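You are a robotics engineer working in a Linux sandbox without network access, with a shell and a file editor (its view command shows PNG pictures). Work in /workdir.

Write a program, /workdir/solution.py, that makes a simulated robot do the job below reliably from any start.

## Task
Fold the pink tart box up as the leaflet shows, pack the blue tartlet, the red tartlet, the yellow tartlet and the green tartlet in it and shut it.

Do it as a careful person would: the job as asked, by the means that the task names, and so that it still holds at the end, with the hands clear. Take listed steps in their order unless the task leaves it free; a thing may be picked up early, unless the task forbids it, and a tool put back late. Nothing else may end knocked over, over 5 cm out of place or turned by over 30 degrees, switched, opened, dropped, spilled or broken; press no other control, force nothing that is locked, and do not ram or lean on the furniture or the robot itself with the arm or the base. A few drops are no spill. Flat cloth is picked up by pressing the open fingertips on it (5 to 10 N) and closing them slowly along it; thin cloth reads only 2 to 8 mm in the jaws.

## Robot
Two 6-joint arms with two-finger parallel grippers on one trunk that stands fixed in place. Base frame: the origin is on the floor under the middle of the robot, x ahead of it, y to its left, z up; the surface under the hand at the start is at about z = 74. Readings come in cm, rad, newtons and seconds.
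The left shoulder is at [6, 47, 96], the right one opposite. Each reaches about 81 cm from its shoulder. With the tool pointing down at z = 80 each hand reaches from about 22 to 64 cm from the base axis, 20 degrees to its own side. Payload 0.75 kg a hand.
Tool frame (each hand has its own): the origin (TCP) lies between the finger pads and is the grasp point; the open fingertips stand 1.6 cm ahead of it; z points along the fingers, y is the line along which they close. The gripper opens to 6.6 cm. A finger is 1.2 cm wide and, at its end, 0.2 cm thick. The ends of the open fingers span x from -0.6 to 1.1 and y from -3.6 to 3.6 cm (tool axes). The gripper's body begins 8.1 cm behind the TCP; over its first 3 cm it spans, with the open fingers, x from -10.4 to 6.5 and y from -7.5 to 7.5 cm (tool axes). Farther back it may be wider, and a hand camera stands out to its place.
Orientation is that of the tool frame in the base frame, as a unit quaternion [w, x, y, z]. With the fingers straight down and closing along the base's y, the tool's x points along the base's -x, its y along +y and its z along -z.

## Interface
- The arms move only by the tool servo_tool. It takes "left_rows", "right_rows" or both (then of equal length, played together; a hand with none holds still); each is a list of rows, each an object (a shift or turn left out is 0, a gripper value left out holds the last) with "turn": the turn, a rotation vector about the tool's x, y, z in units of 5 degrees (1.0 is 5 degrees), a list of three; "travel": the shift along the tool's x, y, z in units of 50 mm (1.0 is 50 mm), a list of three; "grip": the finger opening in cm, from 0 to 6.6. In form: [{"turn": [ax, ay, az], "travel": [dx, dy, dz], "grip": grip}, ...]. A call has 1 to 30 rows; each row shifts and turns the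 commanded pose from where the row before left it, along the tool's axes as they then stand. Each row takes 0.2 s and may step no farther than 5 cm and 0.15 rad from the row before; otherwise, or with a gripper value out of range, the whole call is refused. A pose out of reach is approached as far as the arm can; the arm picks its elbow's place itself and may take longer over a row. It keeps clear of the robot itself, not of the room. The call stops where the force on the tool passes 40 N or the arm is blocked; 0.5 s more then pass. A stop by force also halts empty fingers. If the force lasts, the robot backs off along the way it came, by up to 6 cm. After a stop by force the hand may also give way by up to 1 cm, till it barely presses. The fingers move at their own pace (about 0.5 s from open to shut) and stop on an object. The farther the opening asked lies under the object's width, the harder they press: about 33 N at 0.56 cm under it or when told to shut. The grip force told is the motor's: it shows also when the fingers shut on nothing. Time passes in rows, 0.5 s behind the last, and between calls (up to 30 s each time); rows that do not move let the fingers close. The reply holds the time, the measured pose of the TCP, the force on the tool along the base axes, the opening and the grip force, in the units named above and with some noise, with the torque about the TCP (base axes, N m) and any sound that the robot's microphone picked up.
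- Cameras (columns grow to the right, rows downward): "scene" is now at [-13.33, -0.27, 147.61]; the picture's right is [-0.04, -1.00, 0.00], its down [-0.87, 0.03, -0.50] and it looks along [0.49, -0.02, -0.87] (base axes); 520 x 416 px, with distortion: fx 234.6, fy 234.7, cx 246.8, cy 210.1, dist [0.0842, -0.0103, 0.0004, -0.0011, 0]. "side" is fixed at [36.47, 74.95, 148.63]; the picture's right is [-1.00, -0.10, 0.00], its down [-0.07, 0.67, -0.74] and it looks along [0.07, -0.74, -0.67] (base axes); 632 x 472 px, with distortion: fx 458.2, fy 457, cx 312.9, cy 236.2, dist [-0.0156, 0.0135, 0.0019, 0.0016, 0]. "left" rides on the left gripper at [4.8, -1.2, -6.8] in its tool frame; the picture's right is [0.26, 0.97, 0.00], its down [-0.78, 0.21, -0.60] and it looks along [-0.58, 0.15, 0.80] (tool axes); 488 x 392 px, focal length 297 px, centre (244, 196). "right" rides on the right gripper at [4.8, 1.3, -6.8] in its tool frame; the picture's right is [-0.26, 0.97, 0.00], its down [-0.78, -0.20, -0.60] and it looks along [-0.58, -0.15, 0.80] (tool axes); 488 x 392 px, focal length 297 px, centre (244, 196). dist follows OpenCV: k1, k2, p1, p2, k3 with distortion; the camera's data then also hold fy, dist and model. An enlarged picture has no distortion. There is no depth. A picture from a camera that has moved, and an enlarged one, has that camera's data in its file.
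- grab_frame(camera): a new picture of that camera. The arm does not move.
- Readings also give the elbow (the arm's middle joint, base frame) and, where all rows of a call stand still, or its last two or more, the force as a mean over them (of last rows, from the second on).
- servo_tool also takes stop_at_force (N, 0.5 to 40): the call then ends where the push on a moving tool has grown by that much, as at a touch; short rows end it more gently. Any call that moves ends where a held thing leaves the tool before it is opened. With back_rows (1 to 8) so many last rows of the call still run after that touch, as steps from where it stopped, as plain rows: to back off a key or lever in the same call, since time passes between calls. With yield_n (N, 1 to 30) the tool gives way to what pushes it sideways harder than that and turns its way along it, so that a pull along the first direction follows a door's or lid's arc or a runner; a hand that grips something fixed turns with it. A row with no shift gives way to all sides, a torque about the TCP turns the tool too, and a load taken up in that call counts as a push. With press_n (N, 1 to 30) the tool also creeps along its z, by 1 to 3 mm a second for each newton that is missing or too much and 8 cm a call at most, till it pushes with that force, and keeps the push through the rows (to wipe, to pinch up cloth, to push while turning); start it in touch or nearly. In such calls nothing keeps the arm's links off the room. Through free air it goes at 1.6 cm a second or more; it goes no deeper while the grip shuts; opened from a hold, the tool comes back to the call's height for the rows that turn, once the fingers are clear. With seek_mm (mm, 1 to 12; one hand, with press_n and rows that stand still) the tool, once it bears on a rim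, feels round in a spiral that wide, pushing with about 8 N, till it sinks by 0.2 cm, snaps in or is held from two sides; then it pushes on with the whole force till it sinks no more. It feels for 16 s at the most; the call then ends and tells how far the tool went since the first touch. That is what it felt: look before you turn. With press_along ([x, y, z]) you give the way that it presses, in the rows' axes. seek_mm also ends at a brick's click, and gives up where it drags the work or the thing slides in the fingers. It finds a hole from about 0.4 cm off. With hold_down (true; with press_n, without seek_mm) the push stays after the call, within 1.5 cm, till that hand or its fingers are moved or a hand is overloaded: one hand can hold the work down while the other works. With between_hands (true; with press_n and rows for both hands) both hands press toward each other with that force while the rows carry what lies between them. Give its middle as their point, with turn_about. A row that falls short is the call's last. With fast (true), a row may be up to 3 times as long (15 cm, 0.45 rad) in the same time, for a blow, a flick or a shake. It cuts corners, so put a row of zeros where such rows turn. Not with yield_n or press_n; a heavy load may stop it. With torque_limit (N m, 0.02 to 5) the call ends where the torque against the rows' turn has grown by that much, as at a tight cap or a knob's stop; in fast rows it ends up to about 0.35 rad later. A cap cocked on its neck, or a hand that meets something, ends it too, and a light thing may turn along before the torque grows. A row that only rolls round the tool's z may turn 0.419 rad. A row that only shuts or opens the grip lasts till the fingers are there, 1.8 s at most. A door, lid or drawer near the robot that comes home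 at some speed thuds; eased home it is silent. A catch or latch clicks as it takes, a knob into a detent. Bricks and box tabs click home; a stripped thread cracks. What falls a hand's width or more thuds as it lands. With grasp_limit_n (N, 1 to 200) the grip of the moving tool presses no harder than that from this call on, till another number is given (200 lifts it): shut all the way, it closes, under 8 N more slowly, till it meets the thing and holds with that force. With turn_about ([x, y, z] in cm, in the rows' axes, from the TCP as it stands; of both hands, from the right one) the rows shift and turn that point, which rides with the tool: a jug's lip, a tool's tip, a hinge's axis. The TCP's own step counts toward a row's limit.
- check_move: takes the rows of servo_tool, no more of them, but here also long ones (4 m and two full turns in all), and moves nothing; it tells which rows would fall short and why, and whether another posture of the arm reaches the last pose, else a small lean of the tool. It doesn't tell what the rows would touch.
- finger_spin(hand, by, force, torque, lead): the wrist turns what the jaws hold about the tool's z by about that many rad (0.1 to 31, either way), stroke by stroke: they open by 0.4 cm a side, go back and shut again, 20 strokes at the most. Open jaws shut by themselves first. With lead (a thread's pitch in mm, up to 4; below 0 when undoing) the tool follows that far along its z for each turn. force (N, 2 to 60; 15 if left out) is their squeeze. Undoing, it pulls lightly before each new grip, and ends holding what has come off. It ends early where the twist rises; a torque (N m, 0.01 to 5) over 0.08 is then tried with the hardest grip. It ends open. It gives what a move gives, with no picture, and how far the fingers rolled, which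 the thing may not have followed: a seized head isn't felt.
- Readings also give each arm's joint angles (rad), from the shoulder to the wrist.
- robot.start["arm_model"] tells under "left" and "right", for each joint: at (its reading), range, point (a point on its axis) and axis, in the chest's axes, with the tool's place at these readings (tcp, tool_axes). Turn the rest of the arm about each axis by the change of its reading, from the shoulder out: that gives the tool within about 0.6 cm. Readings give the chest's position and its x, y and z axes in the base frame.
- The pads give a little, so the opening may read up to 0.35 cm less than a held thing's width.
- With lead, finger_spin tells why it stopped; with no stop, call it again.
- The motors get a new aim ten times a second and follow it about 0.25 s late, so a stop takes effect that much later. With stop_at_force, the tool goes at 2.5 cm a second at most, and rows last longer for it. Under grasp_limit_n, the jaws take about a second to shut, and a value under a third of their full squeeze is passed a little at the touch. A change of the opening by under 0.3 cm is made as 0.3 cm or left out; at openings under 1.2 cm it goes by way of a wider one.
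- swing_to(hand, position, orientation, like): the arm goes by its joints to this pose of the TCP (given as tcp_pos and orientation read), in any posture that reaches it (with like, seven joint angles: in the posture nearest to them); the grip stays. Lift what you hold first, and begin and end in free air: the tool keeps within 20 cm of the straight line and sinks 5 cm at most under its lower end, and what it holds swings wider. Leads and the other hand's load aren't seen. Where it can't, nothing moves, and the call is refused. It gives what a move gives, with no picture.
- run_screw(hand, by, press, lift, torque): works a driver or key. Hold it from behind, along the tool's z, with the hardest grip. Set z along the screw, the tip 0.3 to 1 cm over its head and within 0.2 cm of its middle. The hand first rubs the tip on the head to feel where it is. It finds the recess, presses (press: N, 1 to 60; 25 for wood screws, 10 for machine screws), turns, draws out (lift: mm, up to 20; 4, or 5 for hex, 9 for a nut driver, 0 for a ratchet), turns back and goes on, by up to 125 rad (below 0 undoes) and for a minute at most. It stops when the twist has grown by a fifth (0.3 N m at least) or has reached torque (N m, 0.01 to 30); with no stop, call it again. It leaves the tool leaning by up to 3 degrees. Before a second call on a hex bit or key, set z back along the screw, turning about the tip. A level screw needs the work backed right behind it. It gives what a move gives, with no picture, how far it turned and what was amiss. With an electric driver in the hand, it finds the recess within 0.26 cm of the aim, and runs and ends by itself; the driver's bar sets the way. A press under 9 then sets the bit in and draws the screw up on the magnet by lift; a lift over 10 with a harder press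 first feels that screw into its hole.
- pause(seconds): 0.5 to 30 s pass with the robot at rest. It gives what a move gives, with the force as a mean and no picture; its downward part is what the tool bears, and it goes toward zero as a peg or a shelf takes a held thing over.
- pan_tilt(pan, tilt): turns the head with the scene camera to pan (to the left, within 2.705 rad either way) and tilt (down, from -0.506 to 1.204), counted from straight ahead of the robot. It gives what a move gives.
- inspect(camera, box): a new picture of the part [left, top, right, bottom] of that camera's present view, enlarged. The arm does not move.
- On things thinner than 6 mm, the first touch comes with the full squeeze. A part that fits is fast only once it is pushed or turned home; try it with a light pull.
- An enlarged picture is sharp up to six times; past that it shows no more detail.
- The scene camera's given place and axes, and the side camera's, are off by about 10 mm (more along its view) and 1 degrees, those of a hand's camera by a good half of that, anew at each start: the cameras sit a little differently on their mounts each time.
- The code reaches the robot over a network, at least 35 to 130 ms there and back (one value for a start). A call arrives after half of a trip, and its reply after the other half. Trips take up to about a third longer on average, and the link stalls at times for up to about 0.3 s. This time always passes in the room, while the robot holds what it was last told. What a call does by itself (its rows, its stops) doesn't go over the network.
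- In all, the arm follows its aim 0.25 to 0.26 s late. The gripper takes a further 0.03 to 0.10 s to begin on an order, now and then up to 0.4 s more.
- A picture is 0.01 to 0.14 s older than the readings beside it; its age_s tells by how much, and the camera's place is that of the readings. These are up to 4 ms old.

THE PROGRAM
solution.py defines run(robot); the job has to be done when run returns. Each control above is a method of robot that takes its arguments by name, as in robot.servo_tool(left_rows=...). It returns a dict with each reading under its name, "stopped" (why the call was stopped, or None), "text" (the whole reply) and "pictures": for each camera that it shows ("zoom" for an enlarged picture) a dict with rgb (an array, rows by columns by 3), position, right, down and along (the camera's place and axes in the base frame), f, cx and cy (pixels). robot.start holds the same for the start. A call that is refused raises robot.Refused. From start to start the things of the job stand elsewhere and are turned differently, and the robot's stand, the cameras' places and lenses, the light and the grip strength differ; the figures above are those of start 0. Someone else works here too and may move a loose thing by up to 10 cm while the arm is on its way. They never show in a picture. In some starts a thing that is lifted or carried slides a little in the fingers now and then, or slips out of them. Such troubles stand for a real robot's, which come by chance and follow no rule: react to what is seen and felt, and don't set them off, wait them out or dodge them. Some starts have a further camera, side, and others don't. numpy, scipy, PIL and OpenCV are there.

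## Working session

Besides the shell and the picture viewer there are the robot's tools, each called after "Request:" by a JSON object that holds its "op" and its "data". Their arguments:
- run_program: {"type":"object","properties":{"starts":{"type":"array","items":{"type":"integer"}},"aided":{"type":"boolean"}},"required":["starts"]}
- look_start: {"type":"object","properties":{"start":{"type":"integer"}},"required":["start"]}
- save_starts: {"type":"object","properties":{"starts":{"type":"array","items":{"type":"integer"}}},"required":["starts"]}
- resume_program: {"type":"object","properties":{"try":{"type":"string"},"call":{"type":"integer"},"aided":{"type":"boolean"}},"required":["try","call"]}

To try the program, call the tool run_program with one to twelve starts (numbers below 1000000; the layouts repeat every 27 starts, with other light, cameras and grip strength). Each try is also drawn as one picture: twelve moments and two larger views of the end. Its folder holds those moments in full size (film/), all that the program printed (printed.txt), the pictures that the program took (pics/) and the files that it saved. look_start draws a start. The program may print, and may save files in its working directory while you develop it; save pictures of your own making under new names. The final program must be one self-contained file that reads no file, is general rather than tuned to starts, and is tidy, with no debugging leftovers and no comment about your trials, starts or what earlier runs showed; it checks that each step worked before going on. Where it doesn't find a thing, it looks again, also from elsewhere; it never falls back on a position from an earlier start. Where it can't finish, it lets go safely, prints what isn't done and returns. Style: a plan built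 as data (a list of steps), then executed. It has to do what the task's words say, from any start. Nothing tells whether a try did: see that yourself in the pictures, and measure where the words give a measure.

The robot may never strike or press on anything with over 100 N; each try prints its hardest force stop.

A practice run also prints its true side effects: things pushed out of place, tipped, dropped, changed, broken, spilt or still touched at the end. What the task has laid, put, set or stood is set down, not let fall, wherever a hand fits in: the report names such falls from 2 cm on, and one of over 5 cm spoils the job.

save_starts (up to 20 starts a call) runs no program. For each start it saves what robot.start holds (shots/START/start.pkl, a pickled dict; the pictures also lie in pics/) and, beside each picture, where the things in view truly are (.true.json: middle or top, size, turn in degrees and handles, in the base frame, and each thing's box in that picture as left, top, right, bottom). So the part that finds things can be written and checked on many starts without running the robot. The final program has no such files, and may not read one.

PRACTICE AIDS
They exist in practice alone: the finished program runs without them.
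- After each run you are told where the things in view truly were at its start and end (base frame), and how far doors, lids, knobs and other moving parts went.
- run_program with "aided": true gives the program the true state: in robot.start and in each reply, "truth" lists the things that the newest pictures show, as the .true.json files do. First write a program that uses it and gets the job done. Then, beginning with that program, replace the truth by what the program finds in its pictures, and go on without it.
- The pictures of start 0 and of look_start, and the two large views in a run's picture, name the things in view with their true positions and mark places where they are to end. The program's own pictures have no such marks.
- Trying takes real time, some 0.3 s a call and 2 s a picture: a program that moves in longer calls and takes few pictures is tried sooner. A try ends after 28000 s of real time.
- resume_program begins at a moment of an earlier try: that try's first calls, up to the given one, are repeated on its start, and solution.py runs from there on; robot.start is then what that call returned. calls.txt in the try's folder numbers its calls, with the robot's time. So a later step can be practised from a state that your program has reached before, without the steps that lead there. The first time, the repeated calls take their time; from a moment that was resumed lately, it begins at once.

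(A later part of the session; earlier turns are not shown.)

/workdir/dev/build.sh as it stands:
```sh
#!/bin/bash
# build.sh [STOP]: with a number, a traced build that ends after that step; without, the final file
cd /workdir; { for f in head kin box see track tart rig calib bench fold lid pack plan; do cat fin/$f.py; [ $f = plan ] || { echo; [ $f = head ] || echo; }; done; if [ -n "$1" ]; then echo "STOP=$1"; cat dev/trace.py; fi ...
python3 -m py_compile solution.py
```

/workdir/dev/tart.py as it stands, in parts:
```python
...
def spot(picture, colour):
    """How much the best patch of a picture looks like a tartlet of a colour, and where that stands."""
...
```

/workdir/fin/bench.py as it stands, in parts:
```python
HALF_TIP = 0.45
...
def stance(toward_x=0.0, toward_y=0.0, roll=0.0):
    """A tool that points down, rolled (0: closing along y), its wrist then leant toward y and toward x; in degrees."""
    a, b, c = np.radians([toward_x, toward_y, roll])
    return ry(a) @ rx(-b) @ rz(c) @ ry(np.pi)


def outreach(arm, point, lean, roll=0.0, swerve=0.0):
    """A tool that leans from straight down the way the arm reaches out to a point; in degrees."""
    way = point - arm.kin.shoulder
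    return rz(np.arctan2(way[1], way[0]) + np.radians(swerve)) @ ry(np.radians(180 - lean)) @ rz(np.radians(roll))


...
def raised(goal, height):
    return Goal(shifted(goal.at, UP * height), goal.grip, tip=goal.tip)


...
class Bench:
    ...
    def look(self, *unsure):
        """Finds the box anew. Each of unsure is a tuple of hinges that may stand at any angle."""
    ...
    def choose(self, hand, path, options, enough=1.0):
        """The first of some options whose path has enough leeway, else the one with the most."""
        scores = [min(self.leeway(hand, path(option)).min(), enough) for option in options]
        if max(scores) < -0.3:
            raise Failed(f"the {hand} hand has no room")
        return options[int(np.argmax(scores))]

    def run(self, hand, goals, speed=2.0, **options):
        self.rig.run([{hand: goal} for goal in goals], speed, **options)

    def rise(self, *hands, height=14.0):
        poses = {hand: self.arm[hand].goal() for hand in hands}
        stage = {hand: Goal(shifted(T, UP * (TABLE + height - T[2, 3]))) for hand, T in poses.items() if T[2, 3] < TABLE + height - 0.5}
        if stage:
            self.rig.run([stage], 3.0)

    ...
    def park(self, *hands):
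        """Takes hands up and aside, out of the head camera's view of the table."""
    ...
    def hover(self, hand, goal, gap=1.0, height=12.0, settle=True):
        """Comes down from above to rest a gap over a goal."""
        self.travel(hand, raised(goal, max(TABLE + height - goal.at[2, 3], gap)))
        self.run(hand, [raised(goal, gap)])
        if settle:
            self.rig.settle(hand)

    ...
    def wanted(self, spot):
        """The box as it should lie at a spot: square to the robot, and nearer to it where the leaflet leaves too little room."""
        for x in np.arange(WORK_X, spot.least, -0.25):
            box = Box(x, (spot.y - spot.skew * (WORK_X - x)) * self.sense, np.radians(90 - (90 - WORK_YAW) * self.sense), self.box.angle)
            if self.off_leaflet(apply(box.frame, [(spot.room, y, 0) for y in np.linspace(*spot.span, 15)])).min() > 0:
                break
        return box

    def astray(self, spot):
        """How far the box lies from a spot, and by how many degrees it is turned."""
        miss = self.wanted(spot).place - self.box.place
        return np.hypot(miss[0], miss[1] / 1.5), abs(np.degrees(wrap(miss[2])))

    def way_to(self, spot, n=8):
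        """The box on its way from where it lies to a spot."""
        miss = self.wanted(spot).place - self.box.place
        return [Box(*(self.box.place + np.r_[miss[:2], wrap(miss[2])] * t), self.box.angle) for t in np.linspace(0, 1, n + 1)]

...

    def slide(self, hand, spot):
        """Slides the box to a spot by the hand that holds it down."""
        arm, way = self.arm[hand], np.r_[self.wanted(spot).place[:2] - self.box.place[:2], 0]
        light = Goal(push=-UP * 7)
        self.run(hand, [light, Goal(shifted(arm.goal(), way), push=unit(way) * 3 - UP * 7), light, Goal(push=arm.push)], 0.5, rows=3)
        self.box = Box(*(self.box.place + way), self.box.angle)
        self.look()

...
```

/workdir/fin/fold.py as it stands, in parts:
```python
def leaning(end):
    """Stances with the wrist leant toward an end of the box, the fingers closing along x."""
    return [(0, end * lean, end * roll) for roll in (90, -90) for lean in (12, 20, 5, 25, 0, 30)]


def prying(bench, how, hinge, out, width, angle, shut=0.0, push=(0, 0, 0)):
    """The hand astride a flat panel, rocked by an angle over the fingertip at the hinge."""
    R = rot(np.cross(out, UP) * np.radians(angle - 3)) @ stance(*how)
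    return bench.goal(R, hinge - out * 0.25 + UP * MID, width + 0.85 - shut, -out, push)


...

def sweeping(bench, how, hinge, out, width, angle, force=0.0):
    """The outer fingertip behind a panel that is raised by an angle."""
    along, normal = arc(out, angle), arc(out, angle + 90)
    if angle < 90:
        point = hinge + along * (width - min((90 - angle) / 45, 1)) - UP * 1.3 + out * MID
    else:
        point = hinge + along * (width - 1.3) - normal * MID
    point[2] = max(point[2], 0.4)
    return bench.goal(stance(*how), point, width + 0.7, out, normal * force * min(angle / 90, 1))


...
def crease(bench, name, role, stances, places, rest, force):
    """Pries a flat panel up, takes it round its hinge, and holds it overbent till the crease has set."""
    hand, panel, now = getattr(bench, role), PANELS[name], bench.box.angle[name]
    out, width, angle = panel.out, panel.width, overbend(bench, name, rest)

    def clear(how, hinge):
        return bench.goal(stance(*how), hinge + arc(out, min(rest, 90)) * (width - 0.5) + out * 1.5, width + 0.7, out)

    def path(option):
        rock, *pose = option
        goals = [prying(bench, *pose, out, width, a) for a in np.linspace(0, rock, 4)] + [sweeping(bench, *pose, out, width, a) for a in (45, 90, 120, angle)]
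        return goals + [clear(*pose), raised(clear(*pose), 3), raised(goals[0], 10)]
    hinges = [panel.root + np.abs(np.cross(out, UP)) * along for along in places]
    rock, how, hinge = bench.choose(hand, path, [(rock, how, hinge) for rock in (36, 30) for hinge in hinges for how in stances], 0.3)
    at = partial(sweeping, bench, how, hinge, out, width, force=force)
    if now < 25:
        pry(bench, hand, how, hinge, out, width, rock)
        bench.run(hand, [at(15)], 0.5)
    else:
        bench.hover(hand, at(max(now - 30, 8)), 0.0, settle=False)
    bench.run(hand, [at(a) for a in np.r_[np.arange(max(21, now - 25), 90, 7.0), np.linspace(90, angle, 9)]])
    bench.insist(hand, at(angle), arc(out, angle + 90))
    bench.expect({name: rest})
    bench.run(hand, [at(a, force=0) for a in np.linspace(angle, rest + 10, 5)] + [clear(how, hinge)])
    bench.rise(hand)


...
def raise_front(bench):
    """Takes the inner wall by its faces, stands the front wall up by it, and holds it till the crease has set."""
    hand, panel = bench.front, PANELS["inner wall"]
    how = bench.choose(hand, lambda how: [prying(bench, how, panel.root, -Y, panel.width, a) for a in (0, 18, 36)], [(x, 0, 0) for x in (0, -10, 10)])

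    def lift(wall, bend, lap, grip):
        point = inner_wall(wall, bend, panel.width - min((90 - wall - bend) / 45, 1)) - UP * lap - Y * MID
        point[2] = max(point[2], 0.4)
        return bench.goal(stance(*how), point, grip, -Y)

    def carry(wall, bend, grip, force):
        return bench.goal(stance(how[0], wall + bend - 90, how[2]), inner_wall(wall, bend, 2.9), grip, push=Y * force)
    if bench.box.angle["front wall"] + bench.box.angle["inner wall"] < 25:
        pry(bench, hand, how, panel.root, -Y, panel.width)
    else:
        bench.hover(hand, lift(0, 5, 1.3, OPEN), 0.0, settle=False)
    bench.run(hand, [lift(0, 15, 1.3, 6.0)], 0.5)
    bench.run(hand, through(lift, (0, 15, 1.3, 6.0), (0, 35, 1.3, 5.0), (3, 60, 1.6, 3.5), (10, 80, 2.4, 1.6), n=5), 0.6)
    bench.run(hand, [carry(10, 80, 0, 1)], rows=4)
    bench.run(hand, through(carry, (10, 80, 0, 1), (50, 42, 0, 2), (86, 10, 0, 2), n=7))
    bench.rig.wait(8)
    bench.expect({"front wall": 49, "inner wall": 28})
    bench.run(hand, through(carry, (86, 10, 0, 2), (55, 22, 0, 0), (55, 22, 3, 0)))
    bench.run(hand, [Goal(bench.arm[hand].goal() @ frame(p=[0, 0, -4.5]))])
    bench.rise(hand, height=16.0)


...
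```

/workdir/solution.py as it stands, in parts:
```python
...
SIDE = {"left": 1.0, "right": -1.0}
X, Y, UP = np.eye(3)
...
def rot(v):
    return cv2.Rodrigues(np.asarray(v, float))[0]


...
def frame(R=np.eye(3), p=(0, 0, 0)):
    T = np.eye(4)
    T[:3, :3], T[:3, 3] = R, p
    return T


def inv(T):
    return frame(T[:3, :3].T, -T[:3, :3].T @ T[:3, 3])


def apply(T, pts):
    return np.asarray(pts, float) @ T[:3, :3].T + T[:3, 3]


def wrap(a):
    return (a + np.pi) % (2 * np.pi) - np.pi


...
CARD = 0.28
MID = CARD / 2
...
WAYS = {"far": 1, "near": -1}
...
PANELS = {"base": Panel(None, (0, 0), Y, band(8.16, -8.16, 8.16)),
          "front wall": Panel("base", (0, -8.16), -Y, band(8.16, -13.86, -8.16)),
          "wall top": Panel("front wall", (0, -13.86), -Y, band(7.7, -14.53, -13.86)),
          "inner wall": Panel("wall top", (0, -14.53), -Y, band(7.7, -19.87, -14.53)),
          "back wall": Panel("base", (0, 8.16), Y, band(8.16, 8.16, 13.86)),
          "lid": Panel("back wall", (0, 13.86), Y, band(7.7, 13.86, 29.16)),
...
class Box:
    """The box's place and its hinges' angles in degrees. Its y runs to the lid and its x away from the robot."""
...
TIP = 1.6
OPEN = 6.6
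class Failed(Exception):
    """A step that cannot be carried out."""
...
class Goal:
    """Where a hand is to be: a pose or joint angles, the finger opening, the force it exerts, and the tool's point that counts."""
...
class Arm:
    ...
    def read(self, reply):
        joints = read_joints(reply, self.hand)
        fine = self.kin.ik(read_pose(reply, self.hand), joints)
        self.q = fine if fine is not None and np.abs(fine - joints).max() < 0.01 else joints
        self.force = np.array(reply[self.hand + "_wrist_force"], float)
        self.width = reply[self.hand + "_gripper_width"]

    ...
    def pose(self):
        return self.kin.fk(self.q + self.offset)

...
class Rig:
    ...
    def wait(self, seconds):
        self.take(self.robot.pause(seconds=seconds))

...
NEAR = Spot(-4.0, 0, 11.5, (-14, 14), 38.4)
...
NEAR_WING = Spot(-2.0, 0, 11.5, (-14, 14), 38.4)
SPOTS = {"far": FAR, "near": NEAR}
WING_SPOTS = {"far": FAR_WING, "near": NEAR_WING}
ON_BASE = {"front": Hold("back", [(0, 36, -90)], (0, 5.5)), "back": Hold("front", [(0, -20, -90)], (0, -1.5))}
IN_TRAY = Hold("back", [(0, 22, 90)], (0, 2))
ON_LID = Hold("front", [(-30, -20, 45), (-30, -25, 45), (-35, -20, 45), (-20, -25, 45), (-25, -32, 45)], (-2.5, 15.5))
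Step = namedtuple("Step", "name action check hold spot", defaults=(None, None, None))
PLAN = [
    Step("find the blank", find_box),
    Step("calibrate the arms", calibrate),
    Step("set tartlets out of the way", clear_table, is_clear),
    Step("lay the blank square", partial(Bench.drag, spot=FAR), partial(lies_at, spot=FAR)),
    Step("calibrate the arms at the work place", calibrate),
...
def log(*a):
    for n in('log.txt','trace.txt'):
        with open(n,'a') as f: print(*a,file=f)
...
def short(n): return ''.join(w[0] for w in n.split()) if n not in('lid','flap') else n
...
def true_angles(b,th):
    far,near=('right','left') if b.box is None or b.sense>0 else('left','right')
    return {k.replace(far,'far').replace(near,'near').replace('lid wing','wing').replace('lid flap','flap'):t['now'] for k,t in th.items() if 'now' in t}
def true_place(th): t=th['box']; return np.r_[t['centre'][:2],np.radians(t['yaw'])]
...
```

```bash
cd /workdir && awk '/^12 #315/,/^13 #/' runs/050_start6/trace.txt | grep -v "travel\|hover\|rise\|settle" | cut -c1-190 | head -70
```

```text
12 #315 t674  and lock its tabs  fw=90(90) wt=86(78) iw=94(101) bw=0(0) 39.3,-3.8,-0 
#348 look 39.3,-3.8,-0.5 v334/7 err 0.04,-0.36,-0.5  WRONG wt=86(78) nfe=95(90) iw=94(101) 0.2s
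#349 look 39.3,-3.8,-0.5 v334/6 err 0.03,-0.37,-0.5  WRONG wt=86(78) nfe=95(90) iw=94(101) 0.2s
   choose (-30, -20, 45) [ 2.1  1.3 12.5 15.3 16.3  1.3  8.3 21.4]
#355 look 39.3,-3.8,-0.5 v212/5 err 0.01,-0.36,-0.5  WRONG iw=95(101) 0.2s
#356 plant:883<hold:989<carry_out:1628<  R -2.0,15.9,0.6 e0.2,0.1,0.1 g0.00 P14 F19 | box=39.3,-3.4,-1 
#357 look 39.3,-3.8,-0.6 v193/4 err 0.04,-0.37,0.4  WRONG iw=95(101) 0.2s
#358 slide:965<hold:993<carry_out:1628<  R -1.7,17.5,0.6 e0.2,-0.1,0.0 g0.00 P14 F18 | box=39.7,-1.9,-1 
#359 look 39.7,-2.3,-0.9 v195/5 err -0.03,-0.27,0.1  WRONG iw=95(101) 0.1s
   choose (36, (0, 25, 90), array([ 7.7 , 23.5 ,  0.14])) [ 0.4  2.3  4.2  8.8  3.2  1.6 25.7  4.6]
#365 plant:883<pry:1017<crease:1066<act  L 10.3,23.1,0.1 e-0.0,0.1,-0.2 g5.82 P11 F14 |  
#366 pry:1018<crease:1066<action:1745<c  L 10.0,23.2,0.3 e-0.1,0.1,-0.2 g5.06 P11 F12 | fw=4 
#367 pry:1020<crease:1066<action:1745<c  L 9.0,24.1,1.1 e-0.6,1.0,-0.8 g2.90 P11 F7 | fw=0 
#368 pry:1021<crease:1066<action:1745<c  |  
#369 pry:1023<crease:1066<action:1745<c  L 10.1,23.3,0.3 e-0.2,0.2,-0.2 g5.70 P3 F9 | box=39.6,-2.0,-1 
#370 pry:1024<crease:1066<action:1745<c  L 10.3,23.1,0.5 e-0.0,0.1,0.0 g5.72 P0 F10 |  
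#372 look 39.7,-2.4,-0.8 v195/6 err 0.06,-0.36,0.2   0.2s
#378 plant:883<pry:1017<crease:1066<act  L 10.3,23.1,0.1 e0.0,0.0,-0.2 g5.72 P11 F14 |  
#379 pry:1018<crease:1066<action:1745<c  L 10.0,23.2,0.3 e-0.1,0.1,-0.2 g5.06 P11 F16 | fw=4 box=39.7,-2.0,-1 
#380 pry:1020<crease:1066<action:1745<c  L 8.9,23.7,1.1 e-0.7,0.6,-0.8 g3.04 P11 F9 | fw=0 box=39.7,-2.0,0 
#381 pry:1021<crease:1066<action:1745<c  |  
#382 pry:1023<crease:1066<action:1745<c  L 10.0,23.2,0.3 e-0.3,0.2,-0.2 g5.55 P3 F9 |  
#383 pry:1024<crease:1066<action:1745<c  L 10.2,23.1,0.6 e-0.1,-0.0,0.2 g5.55 P0 F10 |  
#385 look 39.8,-2.3,-0.2 v189/8 err 0.06,-0.33,-0.2   0.2s
#391 plant:883<pry:1017<crease:1066<act  L 10.3,23.0,0.1 e-0.0,-0.1,-0.3 g5.53 P11 F13 |  
#392 pry:1018<crease:1066<action:1745<c  L 10.1,23.1,0.3 e-0.0,-0.0,-0.2 g4.91 P11 F15 | fw=4 box=39.8,-2.0,0 
#393 pry:1020<crease:1066<action:1745<c  L 8.9,24.1,1.0 e-0.7,1.0,-0.9 g3.01 P11 F8 | fw=0 box=40.0,-1.9,1 
#394 pry:1021<crease:1066<action:1745<c  |  
#395 pry:1023<crease:1066<action:1745<c  L 10.0,23.2,0.4 e-0.3,0.1,-0.2 g5.76 P3 F10 |  
#396 pry:1024<crease:1066<action:1745<c  L 10.2,22.9,0.6 e-0.1,-0.2,0.1 g5.77 P0 F11 |  
#398 look 40.1,-2.2,1.3 v184/4 err 0.05,-0.33,0.3  WRONG ns=93(89) 0.2s
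#402 plant:883<pry:1017<crease:1066<act  L 10.3,23.1,0.1 e0.0,-0.0,-0.2 g5.78 P11 F17 |  
#403 pry:1018<crease:1066<action:1745<c  L 10.0,23.1,0.3 e-0.1,0.0,-0.2 g5.09 P11 F13 | fw=4 
#404 pry:1020<crease:1066<action:1745<c  L 8.8,23.8,1.1 e-0.8,0.7,-0.7 g3.09 P11 F9 | fw=0 box=40.2,-1.8,2 
#405 pry:1021<crease:1066<action:1745<c  |  
#406 pry:1023<crease:1066<action:1745<c  L 10.2,23.3,0.3 e-0.1,0.2,-0.2 g5.66 P3 F7 | box=40.1,-1.8,2 
#407 pry:1024<crease:1066<action:1745<c  L 10.1,23.0,0.3 e-0.2,-0.0,-0.1 g5.68 P0 F9 |  
#409 look 40.1,-2.2,1.9 v181/4 err 0.04,-0.41,-0.1  WRONG ns=93(89) 0.2s
   FAILED a panel's edge could not be lifted @ pry:1029<crease:1066<action:1745<c
#410 let_go:872<carry_out:1635<<module>  L 10.5,22.8,12.9 e0.1,-0.2,0.3 g6.38 P0 F5 R -1.5,16.1,0.8 e0.5,0.0,0.3 g1.51 P0 F3 | nw=1 box=40.1,-1.2,2 
#414 look 40.1,-1.7,1.9 v334/5 err 0.06,-0.36,-0.1 fw=2 WRONG wt=85(77) nfe=95(90) iw=95(102) 0.9s
#415 look 40.1,-1.7,1.9 v335/4 err 0.09,-0.37,-0.1  WRONG wt=85(77) nfe=95(90) iw=95(102) 0.2s
#416 look 40.1,-1.7,1.9 v331/6 err 0.06,-0.37,-0.1  WRONG wt=84(77) nfe=95(90) iw=95(102) 0.2s
   choose (-30, -25, 45) [ 1.7  1.3 12.8 15.9 14.9  1.1  8.7 21. ]
#422 look 40.0,-1.7,1.8 v198/5 err 0.05,-0.38,-0.2  WRONG iw=95(102) 0.2s
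#423 plant:883<hold:989<carry_out:1628<  R -2.2,15.9,0.6 e0.1,0.1,0.1 g0.00 P14 F16 | box=40.0,-1.5,2 
#424 look 40.0,-1.9,1.9 v184/0 err 0.03,-0.37,-0.1  WRONG iw=95(102) 0.2s
   again fw=90 wt=84 iw=95 fs=91 ns=89 ffe=94 fbe=95 nfe=95 nbe=93 fw=0
   choose (36, (0, 25, 90), array([ 7.7 , 23.5 ,  0.14])) [ 0.4  2.5  3.   8.7  3.7  1.6 23.8  5.3]
#430 plant:883<pry:1017<crease:1066<act  L 10.1,23.1,0.1 e-0.2,-0.0,-0.2 g5.72 P11 F21 |  
#431 pry:1018<crease:1066<action:1745<c  L 10.0,23.2,0.3 e-0.1,0.1,-0.2 g5.03 P11 F15 | fw=5 box=40.1,-1.5,2 
#432 pry:1020<crease:1066<action:1745<c  L 8.9,23.9,1.1 e-0.7,0.8,-0.8 g3.08 P11 F10 | fw=1 box=40.2,-1.5,3 
#433 pry:1021<crease:1066<action:1745<c  |  
#434 pry:1023<crease:1066<action:1745<c  L 10.4,23.5,0.4 e0.1,0.4,-0.2 g5.72 P3 F9 | box=40.1,-1.6,2 
#435 pry:1024<crease:1066<action:1745<c  L 10.4,23.2,0.3 e0.1,0.1,-0.1 g5.73 P0 F10 |  
#437 look 40.1,-1.9,2.4 v180/5 err 0.03,-0.32,0.4   0.2s
#441 plant:883<pry:1017<crease:1066<act  L 10.4,23.0,0.1 e0.1,-0.1,-0.2 g5.76 P11 F14 |  
#442 pry:1018<crease:1066<action:1745<c  L 10.1,23.1,0.3 e-0.0,0.0,-0.2 g4.92 P11 F15 | fw=6 box=40.2,-1.6,3 
#443 pry:1020<crease:1066<action:1745<c  L 8.9,24.3,1.1 e-0.7,1.2,-0.8 g3.05 P11 F7 | fw=7 box=40.4,-1.4,4 
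#444 pry:1021<crease:1066<action:1745<c  |  
#445 pry:1023<crease:1066<action:1745<c  L 10.3,23.3,0.4 e0.0,0.2,-0.2 g5.66 P3 F8 |  
#446 pry:1024<crease:1066<action:1745<c  L 10.4,23.0,0.4 e0.1,-0.1,-0.1 g5.68 P0 F9 |  
#448 look 40.5,-1.8,4.0 v175/3 err 0.05,-0.36,-0.0   0.3s
#453 plant:883<pry:1017<crease:1066<act  L 10.4,23.2,0.1 e0.1,0.1,-0.2 g5.70 P11 F13 |  
#454 pry:1018<crease:1066<action:1745<c  L 10.0,23.3,0.3 e-0.1,0.2,-0.3 g4.84 P11 F16 | fw=11 box=40.5,-1.4,4 
#455 pry:1020<crease:1066<action:1745<c  L 9.2,23.9,1.6 e-0.3,0.9,-0.3 g4.57 P11 F13 | fw=43 box=40.9,-1.2,6 
#456 pry:1021<crease:1066<action:1745<c  | box=41.0,-1.2,7 
#457 pry:1023<crease:1066<action:1745<c  L 9.8,23.7,2.2 e0.1,0.6,0.2 g5.68 P3 F2 | fw=20 
#458 pry:1024<crease:1066<action:1745<c  L 10.4,23.2,0.5 e0.1,0.1,0.1 g5.68 P0 F8 |  
#459 crease:1067<action:1745<carry_out:  L 8.9,23.2,0.9 e0.1,0.1,0.3 g5.71 P0 F12 | fw=24 
```

```bash
cd /workdir && for n in 25 26 11 20 6; do echo "== $n"; grep -h "adjust" runs/050_start$n/trace.txt | tail -1; grep -h "pry:102[0-9]\|choose" runs/050_start$n/trace.txt | grep -A1 "choose (3" | cut -c1-170 | head -4;  grep -h "pry:1022" runs/050_start$n/trace.txt | cut -c1-150 | head -8; done; sed -n 1012,1030p solution.py
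```

```text
== 25
   adjust 23 rms 0.55 [ 1.32  0.04  0.02 -2.71 -2.97  1.73] [ 1.22  0.72 -0.54 -3.55 -1.95 -1.4 ] [ 0.69 -1.33  1.41 -0.16 -0.52  0.2 ]
   choose (36, (0, -12, -90), array([ 8.16, -3.5 ,  0.14])) [ 1.3  0.6 11.9  0.7  1.8  1.9 24.3  7.9]
#144 pry:1020<crease:1066<action:1745<c  R 10.3,-3.5,1.8 e-0.2,-0.4,-0.2 g4.99 P11 F14 | fs=34 box=38.8,-4.3,0 
--
   choose (36, (0, -12, -90), array([-8.16, -3.5 ,  0.14])) [ 1.8  2.4 11.7  2.9  1.2  1.9  4.1 20. ]
== 26
   adjust 22 rms 0.63 [ 1.19 -0.11  0.62 -3.57 -0.14  3.06] [ 1.22 -0.61  0.7  -1.17 -1.27  2.98] [ 0.24  2.14 -1.3   1.68 -2.33  1.23]
   choose (36, (0, -20, -90), array([ 8.16, -3.5 ,  0.14])) [ 0.4  0.8 12.9  3.6  2.4  1.8 25.5  7.6]
#165 pry:1020<crease:1066<action:1745<c  R 9.8,-3.5,1.7 e-0.6,-0.4,-0.4 g4.11 P11 F7 | fs=10 box=40.4,-4.5,2 
--
   choose (36, (0, -12, -90), array([-8.16, -3.5 ,  0.14])) [ 1.8  2.2 12.   3.8  1.2  1.9  5.3 20.1]
== 11
   adjust 23 rms 0.65 [ 0.67 -0.01  0.04 -1.91  1.41 -0.73] [ 1.01 -0.32  0.13 -1.06 -0.    1.35] [-1.17 -0.24  0.58  0.58 -0.63  0.89]
   choose (36, (0, -12, -90), array([ 8.16, -3.5 ,  0.14])) [ 1.   0.5 11.9  1.   1.7  1.9 24.3  9.3]
#123 pry:1020<crease:1066<action:1745<c  L 10.2,-3.6,2.1 e-0.2,-0.4,0.1 g4.98 P11 F14 | fs=35 box=39.7,4.5,179 
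--
   choose (36, (0, -12, -90), array([-8.16, -3.5 ,  0.14])) [ 1.5  2.4 11.9  3.   1.2  1.9  3.7 21.7]
== 20
   adjust 23 rms 0.51 [ 0.18 -0.04  0.16 -0.13 -0.95 -2.55] [-0.18 -1.14  1.04  1.47 -1.74 -0.28] [0.68 0.04 0.3  0.62 0.68 0.65]
   choose (36, (0, -30, -90), array([ 8.16, -3.5 ,  0.14])) [ 0.6  2.5  0.9  8.2  3.4  1.6 17.7  3.4]
#173 pry:1020<crease:1066<action:1745<c  R 10.4,-3.5,2.2 e-0.0,-0.4,0.1 g5.48 P11 F14 | fs=35 box=33.3,-8.6,0 
--
   choose (36, (0, -12, -90), array([-8.16, -3.5 ,  0.14])) [ 1.8  2.3 12.1  2.6  1.   1.9  3.1  7.7]
== 6
   adjust 22 rms 0.55 [-1.61  0.19 -0.14  5.07 -0.18  0.82] [ 0.73  0.67 -0.32 -3.13  0.4  -1.18] [ 0.57  1.14  0.59 -0.04 -0.12 -0.15]
   choose (36, (0, -20, -90), array([ 8.16, -3.5 ,  0.14])) [ 0.3  0.9 12.7  2.5  2.4  1.8 25.9  5.4]
#149 pry:1020<crease:1066<action:1745<c  R 9.5,-3.8,1.1 e-1.0,-0.7,-1.0 g3.81 P11 F6 | fs=4 box=39.7,-3.5,1 
--
   choose (36, (0, -12, -90), array([-8.16, -3.5 ,  0.14])) [ 1.6  2.4 11.7  2.6  1.3  1.9  3.4 18.4]
        goal = at(a, 0.35, -UP * 11)
        goal.grip = width - 1.8
        return goal
    for _ in range(4):
        bench.hover(hand, at(0))
        bench.plant(hand, at(0), 11)
        bench.run(hand, [squeeze(a) for a in np.arange(0, 4.5, 0.8)], rows=2, grasp_limit_n=6)
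        if arm.width > width - 1.2:
            bench.run(hand, [squeeze(a) for a in range(6, angle + 1, 2)])
            bench.rig.wait(3)
        held = arm.width > width - 1.4
        bench.run(hand, [at(angle if held else 5, 0, -UP * 3)], rows=3)
        bench.run(hand, [at(2)], rows=3, grasp_limit_n=200)
        if held:
            return
        bench.rise(hand)
        bench.look()
    raise Failed("a panel's edge could not be lifted")
```

```bash
cd /workdir && ls runs | grep -E "^03[3-6]"; head -c 3500 runs/036_start*/log.txt | cut -c1-200 | head -40; for n in 26 6; do echo == $n; awk '/^4 #/,/^5 #/' runs/050_start$n/trace.txt | grep "pry:101[78]\|pry:102[01]" | cut -c1-5,38-150; done; awk '/^13 #/,/^14 #/' runs/050_start6/trace.txt | grep "choose (3\|pry:1018\|pry:1020" | cut -c1-5,38-150 | head -30
```

```text
033_start25
034_start25
035_start25
036_start25
s1 off -0.2 down 13 lim 6 in 0: OK   ang 12.9 w 5.86 5.82 [ 7.43 -3.6  -0.04] [ 7.36 -4.12 -0.07] drift [-0.45 -0.34]
s1 off 0.1 down 13 lim 6 in 0: OK   ang 12.4 w 5.63 5.60 [ 7.69 -3.55 -0.07] [ 7.71 -4.08 -0.07] drift [-0.41 -0.48]
s1 off 0.3 down 13 lim 6 in 0: OK   ang 12.3 w 5.31 5.31 [ 7.82 -3.57  0.01] [ 8.17 -3.87 -0.03] drift [-0.26 -0.25]
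s1 off -0.2 down 13 lim 10 in 0: OK   ang 12.8 w 5.76 5.50 [ 7.38 -3.8   0.01] [ 7.8  -4.2  -0.02] drift [-0.52 -0.37]
s1 off 0.1 down 13 lim 10 in 0: OK   ang 12.4 w 5.50 5.44 [ 7.68 -3.66 -0.02] [ 8.01 -4.07 -0.02] drift [-0.36 -0.24]
s1 off 0.3 down 13 lim 10 in 0: OK   ang 12.8 w 5.18 5.18 [ 8.06 -3.62 -0.01] [ 8.42 -3.82  0.01] drift [-0.17 -0.14]
s1 off -0.2 down 8 lim 6 in 0: OK   ang 13.0 w 5.34 5.31 [ 7.41 -3.69  0.02] [ 8.06 -4.12  0.01] drift [-0.37 -0.23]
s1 off 0.1 down 8 lim 6 in 0: OK   ang 13.0 w 5.54 5.25 [ 7.79 -3.67 -0.02] [ 8.25 -4.11  0.03] drift [-0.27 -0.13]
s1 off 0.3 down 8 lim 6 in 0: OK   ang 12.5 w 5.28 5.12 [ 8.13 -3.58 -0.01] [ 8.47 -3.9   0.03] drift [-0.17 -0.24]
s1 off -0.2 down 13 lim 6 in 2: FAIL ang 0.1 w 6.14 5.02 [ 7.26 -3.62 -0.  ] [ 7.39 -4.17 -0.05] drift [-0.45 -0.25]
s1 off 0.1 down 13 lim 6 in 2: OK   ang 12.6 w 5.66 5.63 [ 7.65 -3.78  0.03] [ 7.81 -4.14 -0.  ] drift [-0.38 -0.13]
s1 off 0.3 down 13 lim 6 in 2: OK   ang 12.9 w 5.50 5.47 [ 8.1  -3.91 -0.03] [ 8.1  -4.18 -0.02] drift [-0.18 -0.13]
   #170 servo_tool ["right hand out of reach, approached as far as the arm can: row 6 (row 6: the arm would meet the robot's body; short by 0.5 cm and 0.017 rad)"]
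FAILED test the right hand was stopped
#171 test  | box=36.9,-6.7,-10 
== 26
#163 ct  R 11.1,-3.0,0.5 e-0.1,0.1,0.2 g6.56 P11 F19 |  
#164 <c  R 11.0,-3.1,0.6 e-0.0,-0.1,0.1 g5.68 P11 F18 | fs=3 box=40.5,-4.5,3 
#165 <c  R 9.8,-3.5,1.7 e-0.6,-0.4,-0.4 g4.11 P11 F7 | fs=10 box=40.4,-4.5,2 
#166 <c  |  
#177 ct  R 11.4,-3.0,0.5 e0.2,0.1,0.2 g6.32 P11 F22 |  
#178 <c  R 11.1,-3.2,0.6 e0.1,-0.1,0.1 g5.44 P11 F17 | fs=11 
#179 <c  R 10.3,-3.4,2.1 e-0.1,-0.3,0.0 g5.30 P11 F13 | fs=43 box=40.3,-4.6,2 
#180 <c  |  
== 6
#147 ct  R 10.9,-3.0,-0.1 e-0.3,0.0,-0.3 g6.56 P11 F19 |  
#148 <c  R 10.8,-3.5,0.1 e-0.2,-0.4,-0.4 g5.42 P11 F18 | fs=3 box=39.9,-3.4,2 
#149 <c  R 9.5,-3.8,1.1 e-1.0,-0.7,-1.0 g3.81 P11 F6 | fs=4 box=39.7,-3.5,1 
#150 <c  |  
#160 ct  R 11.0,-3.3,-0.1 e-0.2,-0.2,-0.3 g6.38 P11 F14 |  
#161 <c  R 10.9,-3.5,0.1 e-0.1,-0.4,-0.4 g5.53 P11 F20 | fs=7 box=39.6,-3.6,0 
#162 <c  R 10.0,-3.9,1.6 e-0.4,-0.8,-0.5 g5.31 P11 F11 | fs=37 box=39.3,-3.7,-1 
#163 <c  | fs=38 
   ch.7 , 23.5 ,  0.14])) [ 1.1  3.7  6.5 10.1  0.6  1.5  4.  17.2]
#516 <c  L -10.2,23.2,0.3 e-0.1,0.1,-0.3 g4.68 P11 F13 | nw=3 box=40.1,-1.4,4 
#517 <c  L -9.4,23.4,1.2 e0.2,0.3,-0.8 g3.09 P11 F11 | nw=0 
#527 <c  L -10.2,23.1,0.3 e-0.0,-0.0,-0.3 g4.75 P11 F13 | nw=3 
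#528 <c  L -9.3,23.2,1.2 e0.2,0.1,-0.8 g2.99 P11 F9 | nw=0 
#540 <c  L -10.2,23.1,0.3 e-0.1,0.0,-0.3 g4.67 P11 F14 | nw=3 
#541 <c  L -9.4,23.3,1.2 e0.2,0.1,-0.8 g3.00 P11 F11 | nw=0 
#551 <c  L -10.3,23.3,0.3 e-0.2,0.1,-0.3 g4.46 P11 F12 | nw=2 
#552 <c  L -9.6,23.4,1.2 e-0.0,0.3,-0.7 g3.16 P11 F11 | nw=0 
   ch.7 , 23.5 ,  0.14])) [ 0.8  3.6  8.   8.4  0.9  1.6  4.  17.3]
#579 <c  L -10.3,23.3,0.3 e-0.2,0.2,-0.2 g4.56 P11 F13 | nw=3 
#580 <c  L -9.6,23.4,1.2 e-0.0,0.3,-0.7 g3.12 P11 F11 | nw=0 
#592 <c  L -10.3,23.4,0.3 e-0.2,0.3,-0.2 g4.48 P11 F10 | nw=3 box=39.6,-1.3,2 
#593 <c  L -9.7,23.5,1.2 e-0.1,0.4,-0.7 g3.08 P11 F13 | nw=0 
#605 <c  L -10.4,23.4,0.3 e-0.3,0.3,-0.2 g4.43 P11 F14 | nw=3 
#606 <c  L -9.6,23.4,1.1 e0.0,0.3,-0.8 g2.95 P11 F13 | nw=0 
#618 <c  L -10.4,23.2,0.3 e-0.3,0.1,-0.2 g4.28 P11 F16 | nw=3 iw=103 
#619 <c  L -9.6,23.2,1.2 e-0.0,0.1,-0.7 g3.07 P11 F12 | nw=0 
   ch.7 , 23.5 ,  0.14])) [ 0.8  3.6  8.   8.6  0.8  1.6  3.9 17.4]
#646 <c  L -10.3,23.2,0.3 e-0.2,0.1,-0.2 g4.60 P11 F16 | nw=3 
#647 <c  L -9.5,23.2,1.1 e0.1,0.1,-0.7 g2.89 P11 F12 | nw=0 
#658 <c  L -10.5,23.2,0.3 e-0.4,0.1,-0.2 g4.11 P11 F14 | nw=3 box=39.3,-1.3,2 
#659 <c  L -9.7,23.2,1.2 e-0.1,0.1,-0.7 g3.01 P11 F7 | nw=0 
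#669 <c  L -10.3,23.2,0.3 e-0.2,0.1,-0.2 g4.59 P11 F12 | nw=3 
#670 <c  L -9.5,23.3,1.2 e0.1,0.2,-0.7 g3.08 P11 F13 | nw=0 
   FA in row 2 (left hand): the force on the tool passed its limit at 45 N (the readings are from after the stop); the
#682 <c  L -10.7,23.4,0.2 e0.0,0.0,0.0 g5.42 P0 F14 |  
   ch.7 , 23.5 ,  0.14])) [ 1.1  3.5  7.3  9.8  0.5  1.5  6.3 16.3]
#704 <c  L -10.4,23.2,0.3 e-0.3,0.1,-0.3 g4.83 P11 F18 | nw=2 
#705 <c  L -9.9,23.2,1.6 e-0.3,0.1,-0.3 g4.69 P11 F25 | nw=34 
```

```bash
cd /workdir && for n in 26 11 20 6; do echo == $n; awk '/^2 #/,/^3 #/' runs/050_start$n/trace.txt | grep "drag:95[0-9]<a\|look\|choose\|FAIL" | grep -v "^#[0-9]* \(travel\|hover\|rise\)" | cut -c1-200 | sed 's/drag:[0-9]*<action:1745<carry_out:16//' | head -16; done
```

```text
== 26
#77 look 39.0,11.9,35.9 v167/49 err -0.44,0.52,-0.1   0.1s
   choose ((-6, -5.5), 10, 0) [ 2.1  1.3 14.9 19.6 18.9  2.8 16.8 23.8]
   choose ((6, 22), -10, 0) [ 2.4  1.9 14.7 19.7  0.9  3.2 16.2 13.3]
#89 look 39.0,11.9,35.8 v104/35 err -0.44,0.51,-0.2   0.4s
#92 2  L 8.7,1.6,-0.2 e0.0,0.1,-0.6 g0.00 P4 F8 R -16.2,-14.8,0.5 e0.3,-0.2,0.1 g0.00 P4 F9 | box=40.8,1.5,18 
#95 look 40.3,2.1,18.1 v176/30 err -0.47,0.57,0.1   0.4s
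   FAILED the left arm does not reach [51. 12. 76.] @ leg:626<drag:954<action:1745<carry
#100 look 40.0,1.4,18.7 v210/51 err -0.45,0.53,-0.3   0.1s
#101 look 40.0,1.4,18.7 v209/52 err -0.46,0.53,-0.3   0.2s
   choose ((-6, -5.5), 10, 0) [ 2.1  2.5 14.9 19.6 24.4  2.8 16.8 23.9]
   choose ((0, 17), 10, 0) [ 1.5  2.9 14.7 19.7  1.2  2.8 18.6 23.9]
#110 look 40.0,1.4,18.6 v139/39 err -0.46,0.50,-0.4   0.1s
#112 2  L 3.1,11.2,0.2 e0.1,0.1,-0.1 g0.00 P4 F9 R -9.3,-8.7,0.3 e0.1,-0.2,-0.0 g0.00 P4 F8 | box=41.0,-3.2,10 
#113 look 40.6,-2.6,10.0 v188/23 err -0.43,0.63,0.0   0.1s
#114 2  L 3.2,14.2,0.2 e0.1,0.2,-0.1 g0.00 P4 F9 R -9.7,-6.4,0.4 e-0.2,-0.0,0.0 g0.00 P4 F6 | box=41.0,-4.2,5 
#115 look 40.5,-3.7,4.6 v190/25 err -0.48,0.55,-0.4   0.1s
== 11
#61 look 46.9,17.2,161.2 v244/46 err -0.32,0.07,0.2   0.1s
   choose ((-6, -5.5), 10, 0) [ 1.6  3.  14.8 19.9 26.7  2.8 16.8 17.8]
   choose ((-6, 22), 10, 0) [ 1.3  2.3 14.9 19.8  7.1  2.8 15.9 28. ]
#71 look 46.9,17.2,161.2 v178/27 err -0.34,0.07,0.2   0.1s
#74 2  L -9.8,11.1,0.6 e0.1,-0.2,0.2 g0.00 P4 F16 R -1.5,37.8,0.5 e0.0,0.2,0.1 g0.00 P4 F5 | box=41.8,6.1,173 
#75 look 41.5,6.1,172.7 v187/31 err -0.34,-0.01,-0.3   0.1s
#76 2  L -9.7,0.1,0.6 e-0.0,-0.0,0.3 g0.00 P4 F15 R -4.2,28.0,0.5 e-0.0,0.2,0.2 g0.00 P4 F4 | box=40.0,4.2,177 
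#77 look 39.7,4.3,177.3 v182/25 err -0.29,0.06,0.3   0.1s
#81 look 39.7,4.4,177.3 v245/39 err -0.34,0.09,0.3   0.1s
== 20
#104 look 28.2,0.3,348.3 v150/22 err 0.45,0.09,0.3   0.2s
   choose ((0, -5.5), 10, 0) [ 1.8  3.  14.9 19.9 23.   2.8  2.4 13.3]
   choose ((6, 22), 10, 0) [ 1.6  3.  15.  19.7  4.3  2.8 23.  11.8]
#115 look 28.2,0.3,348.4 v92/27 err 0.49,0.08,0.4   0.2s
#118 2  L 8.9,15.6,0.4 e0.2,-0.0,0.0 g0.00 P4 F11 R 9.4,-12.2,0.6 e0.1,-0.1,0.2 g0.00 P4 F7 | box=31.7,-7.1,-6 
#119 look 32.1,-6.9,354.6 v128/33 err 0.42,0.15,0.6   0.1s
#120 2  L 5.6,20.5,0.4 e-0.0,-0.1,0.0 g0.00 P4 F15 R 6.6,-7.5,0.5 e0.3,0.0,0.2 g0.00 P4 F10 | box=32.8,-8.3,-1 
#121 look 33.2,-8.1,358.8 v144/40 err 0.43,0.18,-0.2   0.1s
#122 2  L 6.0,21.2,0.4 e0.0,-0.0,0.0 g0.00 P6 F14 R 6.8,-7.1,0.5 e0.5,-0.0,0.2 g0.00 P6 F7 | box=32.9,-8.4,-1 
#123 look 33.4,-8.3,359.0 v136/49 err 0.48,0.14,0.0   0.1s
#124 2  L 5.9,21.4,0.4 e0.0,-0.0,0.0 g0.00 P6 F10 R 8.2,-7.1,0.6 e0.5,-0.0,0.2 g0.00 P6 F11 | box=33.5,-8.4,0 
#126 look 33.9,-8.3,360.4 v130/55 err 0.40,0.09,0.4   0.4s
#130 look 33.8,-8.3,360.2 v180/50 err 0.43,0.11,0.2   0.1s
== 6
#83 look 41.9,7.7,30.8 v200/43 err 0.15,-0.52,-0.2   0.2s
   choose ((-6, -5.5), 10, 0) [ 2.   1.6 14.7 19.8 21.7  2.8 16.8 18.8]
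   choose ((0, 17), 10, 90) [ 1.1  2.9 14.6  9.4  1.2  2.8  7.3 18.6]
#94 look 41.9,7.6,30.8 v136/18 err 0.16,-0.55,-0.2   0.1s
#97 2  L 1.0,5.7,0.2 e0.2,0.1,-0.1 g0.00 P4 F11 R -15.6,-10.7,0.5 e0.1,-0.1,0.1 g0.00 P4 F6 | box=40.8,-0.4,14 
#99 look 40.9,-0.9,14.5 v175/26 err 0.09,-0.52,0.5   0.4s
#100 2  L 4.5,10.7,0.2 e0.0,0.0,-0.1 g0.00 P4 F13 R -11.8,-7.7,0.5 e0.0,0.1,0.2 g0.00 P4 F4 | box=40.9,-2.9,6 
#101 look 41.0,-3.3,5.6 v191/13 err 0.06,-0.45,-0.4   0.2s
#102 2  L 2.9,13.0,0.2 e-0.1,-0.1,-0.1 g0.00 P6 F13 R -12.2,-6.9,0.5 e-0.3,0.3,0.2 g0.00 P6 F6 | box=40.1,-3.4,2 
#103 look 40.2,-3.9,2.4 v186/25 err 0.11,-0.48,0.4   0.1s
#107 look 40.1,-3.8,2.6 v247/49 err 0.15,-0.46,-0.4   0.1s
```

```bash
cd /workdir && python3 - <<'E'
s=open('fin/bench.py').read()
a=s.index('    def way_to'); b=s.index('    def slide')
s=s[:a]+'''    def way_to(self, spot, n=12):
        """The box on its way from where it lies to a spot."""
        miss = self.wanted(spot).place - self.box.place
        return [Box(*(self.box.place + np.r_[miss[:2], wrap(miss[2])] * t), self.box.angle) for t in np.linspace(0, 1, n + 1)]

    def drag(self, spot):
        """Drags the box to a spot and squares it, one fingertip on its base and one on its lid, a stretch at a time."""
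        def places(point):
            return np.array([apply(box.frame, [*point, CARD]) for box in self.way_to(spot)])

        def stretch(hand, point):
            return np.abs(np.linalg.norm((places(point) - self.arm[hand].kin.shoulder)[:, :2], axis=1) - 44).max()

        def track(hand, option):
            point, lean, roll = option
            turns = [outreach(self.arm[hand], p, lean, roll) for p in places(point)]
            return [Goal(frame(R, p - R @ [0, 0, TIP] + UP * HALF_TIP * abs(R[2, 0])), 0.0) for R, p in zip(turns, places(point))]
        self.park(*SIDE)
        self.look()
        flat, options = self.box.angle["far side"] < 20, {}
        points = {self.front: product((0, 5, -5), [-4.5]) if flat else [(0, 1)], self.back: product((0, 5, -5) if flat else [0], (22, 18))}
        for hand in points:
            ways = product(sorted(points[hand], key=partial(stretch, hand)), (10, 20, 0, 30, -10), (0, 90, -90))
            options[hand] = self.choose(hand, partial(track, hand), list(ways))
            self.hover(hand, track(hand, options[hand])[0])
        before = self.box.place
        self.look()
        if np.abs(self.box.place - before).max() > 1.5:
            raise Failed("the box has been moved")
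        for _ in range(7):
            tracks, stages = {hand: track(hand, option) for hand, option in options.items()}, []
            n = int(min(12, 120 / max(np.linalg.norm(goals[-1].at[:3, 3] - goals[0].at[:3, 3]) for goals in tracks.values()))) + 1
            for hand, goals in tracks.items():
                pull = goals[-1].at[:3, 3] - goals[0].at[:3, 3]
                push, rest = 3 * pull / max(np.linalg.norm(pull), 1.0) - UP * 7, [Goal(push=-UP * 7)] * 3
                stages.append([raised(goals[0], 1), goals[0], goals[0]] + rest + [Goal(goal.at, 0.0, push) for goal in goals[:n]] + rest + [raised(goals[n - 1], 1)])
            self.rig.run([dict(zip(options, stage)) for stage in zip(*stages)], 0.6)
            self.box = self.way_to(spot)[n - 1]
            self.look()
            if np.all(np.less(self.astray(spot), (0.7, 1.5))):
                break
        self.park(*SIDE)

'''+s[b:]
open('fin/bench.py','w').write(s)
s=open('fin/fold.py').read()
a=s.index('def prying'); b=s.index('def sweeping')
s=s[:a]+'''def prying(bench, how, hinge, out, width, angle, short=0.0, down=0.0, squeeze=0.0):
    """The hand astride a flat panel, rocked by an angle over its inner fingertip; the outer one is short of the edge by so much."""
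    R, grip = rot(np.cross(out, UP) * np.radians(angle - 3)) @ stance(*how), min(width + 1.5, OPEN)
    goal = bench.goal(R, hinge + out * (width + short - grip) + UP * MID, grip, -out, -UP * down)
    goal.grip -= squeeze
    return goal


def pry(bench, hand, how, hinge, out, width, angle=31):
    """Lifts a flat panel's edge: slides one fingertip up to it, bears on the other behind the hinge, pinches and rocks the hand."""
    at, arm = partial(prying, bench, how, hinge, out, width), bench.arm[hand]
    for _ in range(4):
        bench.hover(hand, at(0, 0.5))
        bench.run(hand, [at(0, 0.5), at(0, 0.5, 3), at(0, -0.25, 3), at(0, -0.25, 14)], rows=3)
        bench.run(hand, [at(0, -0.25, 14, 3)] * 3 + [at(a, -0.25, 14, 3) for a in range(5)], rows=2, grasp_limit_n=3)
        bench.run(hand, [at(a, -0.25, 14, 3) for a in np.linspace(6, angle, 14)])
        bench.rig.wait(3)
        held = arm.width > width - 1.4
        bench.run(hand, [at(angle, 0.5, 3)], rows=3)
        bench.run(hand, [at(2, 0.5)], rows=3, grasp_limit_n=200)
        if held:
            return
        bench.rise(hand)
        bench.look()
    raise Failed("a panel's edge could not be lifted")


'''+s[b:]
s=s.replace("for rock in (36, 30)","for rock in (32, 27)").replace("for a in (0, 18, 36)]","for a in (0, 16, 31)]")
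open('fin/fold.py','w').write(s)
E
cat > dev/t_pry.py <<'E'
def pry_test(b,name,role,stances,places):
    hand,panel=getattr(b,role),PANELS[name]; out,width=panel.out,panel.width; arm=b.arm[hand]; spy=b.rig.robot
    def path(o):
        rock,*pose=o
        return [prying(b,*pose,out,width,a) for a in np.linspace(0,rock,4)]+([sweeping(b,*pose,out,width,a) for a in(45,90,120,155)] if 'inner' not in name and name!='flap' else [])
    hinges=[panel.root+np.abs(np.cross(out,UP))*a for a in places]
    rock,how,hinge=b.choose(hand,path,[(r,h,g) for r in(32,27) for g in hinges for h in stances],.3)
    at=partial(prying,b,how,hinge,out,width)
    def st():
        p=apply(inv(b.B)@arm.pose(),np.array([[0,s*arm.width/2,TIP] for s in(-1,1)])); r=np.sort((p-hinge)@out)
        return '%.0f/%.2f/%.2f'%(true_angles(b,spy.th).get(name,-99)+(true_angles(b,spy.th).get('front wall',0)+true_angles(b,spy.th).get('wall top',0) if 'inner' in name else 0),arm.width,r[0])
    for P,D in ((3,14),(4.5,16),(2,14)):
        o=[]; p0=true_place(spy.th)
        b.hover(hand,at(0,.5))
        b.run(hand,[at(0,.5),at(0,.5,3),at(0,-.25,3),at(0,-.25,D)],rows=3); o.append(st())
        b.run(hand,[at(0,-.25,D,3)]*3+[at(a,-.25,D,3) for a in range(5)],rows=2,grasp_limit_n=P); o.append(st())
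        b.run(hand,[at(a,-.25,D,3) for a in np.linspace(6,16,6)]); o.append(st())
        b.run(hand,[at(a,-.25,D,3) for a in np.linspace(18,rock,8)]); o.append(st())
        b.rig.wait(3); o.append(st()); ok=float(o[-1].split('/')[0])>20; F=np.linalg.norm(arm.force)
        b.run(hand,[at(rock,.5,3)],rows=3); b.run(hand,[at(2,.5)],rows=3,grasp_limit_n=200); o.append(st().split('/')[0])
        b.rise(hand); b.look((name,)); d=true_place(spy.th)-p0
        log('  ',short(name),how,rock,P,'OK' if ok else 'FAIL',*o,'F%.0f d%.1f,%.1f,%.0f'%(F,*d[:2],np.degrees(d[2])))
        if ok: break
T=lambda name,role,stances,places,hold,spot:Step(name,partial(pry_test,name=name,role=role,stances=stances,places=places),None,hold,spot)
PLAN[5:]=[T(f'{w} side','front',leaning(-1),(-3.5,-5,-2),ON_BASE['front'],SPOTS[w]) for w in WAYS]+[T('inner wall','front',[(x,0,0) for x in(0,-10,10)],(0,),IN_TRAY,NEAR)]+[T(f'{w} wing','back',leaning(1),(23.5,25,22),ON_LID,WING_SPOTS[w]) for w in WAYS]+[T('flap','back',[(x,0,r) for r in(0,180) for x in(0,10,20)],(3,0),ON_LID,NEAR_WING)]
E
dev/build.sh 99; cat dev/t_pry.py >> solution.py; K=0.011 LOAD=.1 NOEW=1 timeout 500 python3 dev/sim.py 25 2>&1 | tail -25 | cut -c1-200
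```

```text
0 #1 t7 start  37.1,-6.0,5 
1 #5 t7 skip  37.1,-6.0,5 
   plan blue [40.7 36.2] 0.95 left 0 0 0 [41. 41.] 1s
   plan red [49.4 30.6] 0.92 left 0 0 0 [51. 37.] 0s
2 #6 t50 ets out of the way  37.1,-6.0,5 
   #47 servo_tool ['STOP force']
   FAILED a move was stopped: force @ drag:952<action:1739<carry_out:162
   again 
   #59 servo_tool ['STOP force']
   FAILED a move was stopped: force @ drag:952<action:1739<carry_out:162
3 #38 t98 y the blank square x2 38.7,-5.0,4 
4 #65 t98 skip  38.7,-5.0,4 
   fs (0, -12, -90) 32 3 OK 0/6.57/-0.61 4/6.34/-0.61 18/6.27/-0.63 35/6.13/-0.68 35/6.12/-0.67 12 F12 d0.0,0.0,0
5 #66 t136 far side  fs=12(12) 38.8,-4.9,4 
   ns (0, -12, -90) 32 3 OK 0/6.57/-0.41 4/6.08/-0.41 17/6.03/-0.44 34/5.91/-0.47 34/5.90/-0.45 11 F14 d0.0,0.0,0
6 #88 t162 near side  ns=11(11) 39.0,-4.6,4 
   iw (0, 0, 0) 32 3 OK -0/6.61/-0.74 4/6.08/-0.72 18/6.00/-0.70 35/5.85/-0.69 35/5.80/-0.65 10 F14 d0.0,0.0,0
7 #103 t208 inner wall  iw=10(10) 39.0,-4.4,4 
   fw (0, 30, 90) 32 3 OK 0/6.33/-1.21 4/5.99/-1.20 19/5.90/-1.24 38/5.67/-1.31 38/5.64/-1.29 14 F10 d0.0,0.0,0
8 #127 t259 far wing  fw=14(14) 39.4,-2.5,2 
   nw (0, 25, 90) 32 3 OK 0/6.29/-1.04 5/5.94/-1.05 20/5.85/-1.09 39/5.62/-1.13 39/5.57/-1.08 14 F14 d0.0,0.0,0
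9 #152 t284 near wing  nw=14(14) 39.4,-2.5,2 
   flap (10, 0, 0) 32 3 OK -0/6.31/-1.03 4/5.55/-0.76 18/5.47/-0.77 37/5.28/-0.78 36/5.23/-0.73 13 F13 d0.0,0.0,0
10 #166 t309 flap  flap=13(13) 39.4,-2.5,2 
== sim 25 time 309 calls 178 pics 0 real 37
```

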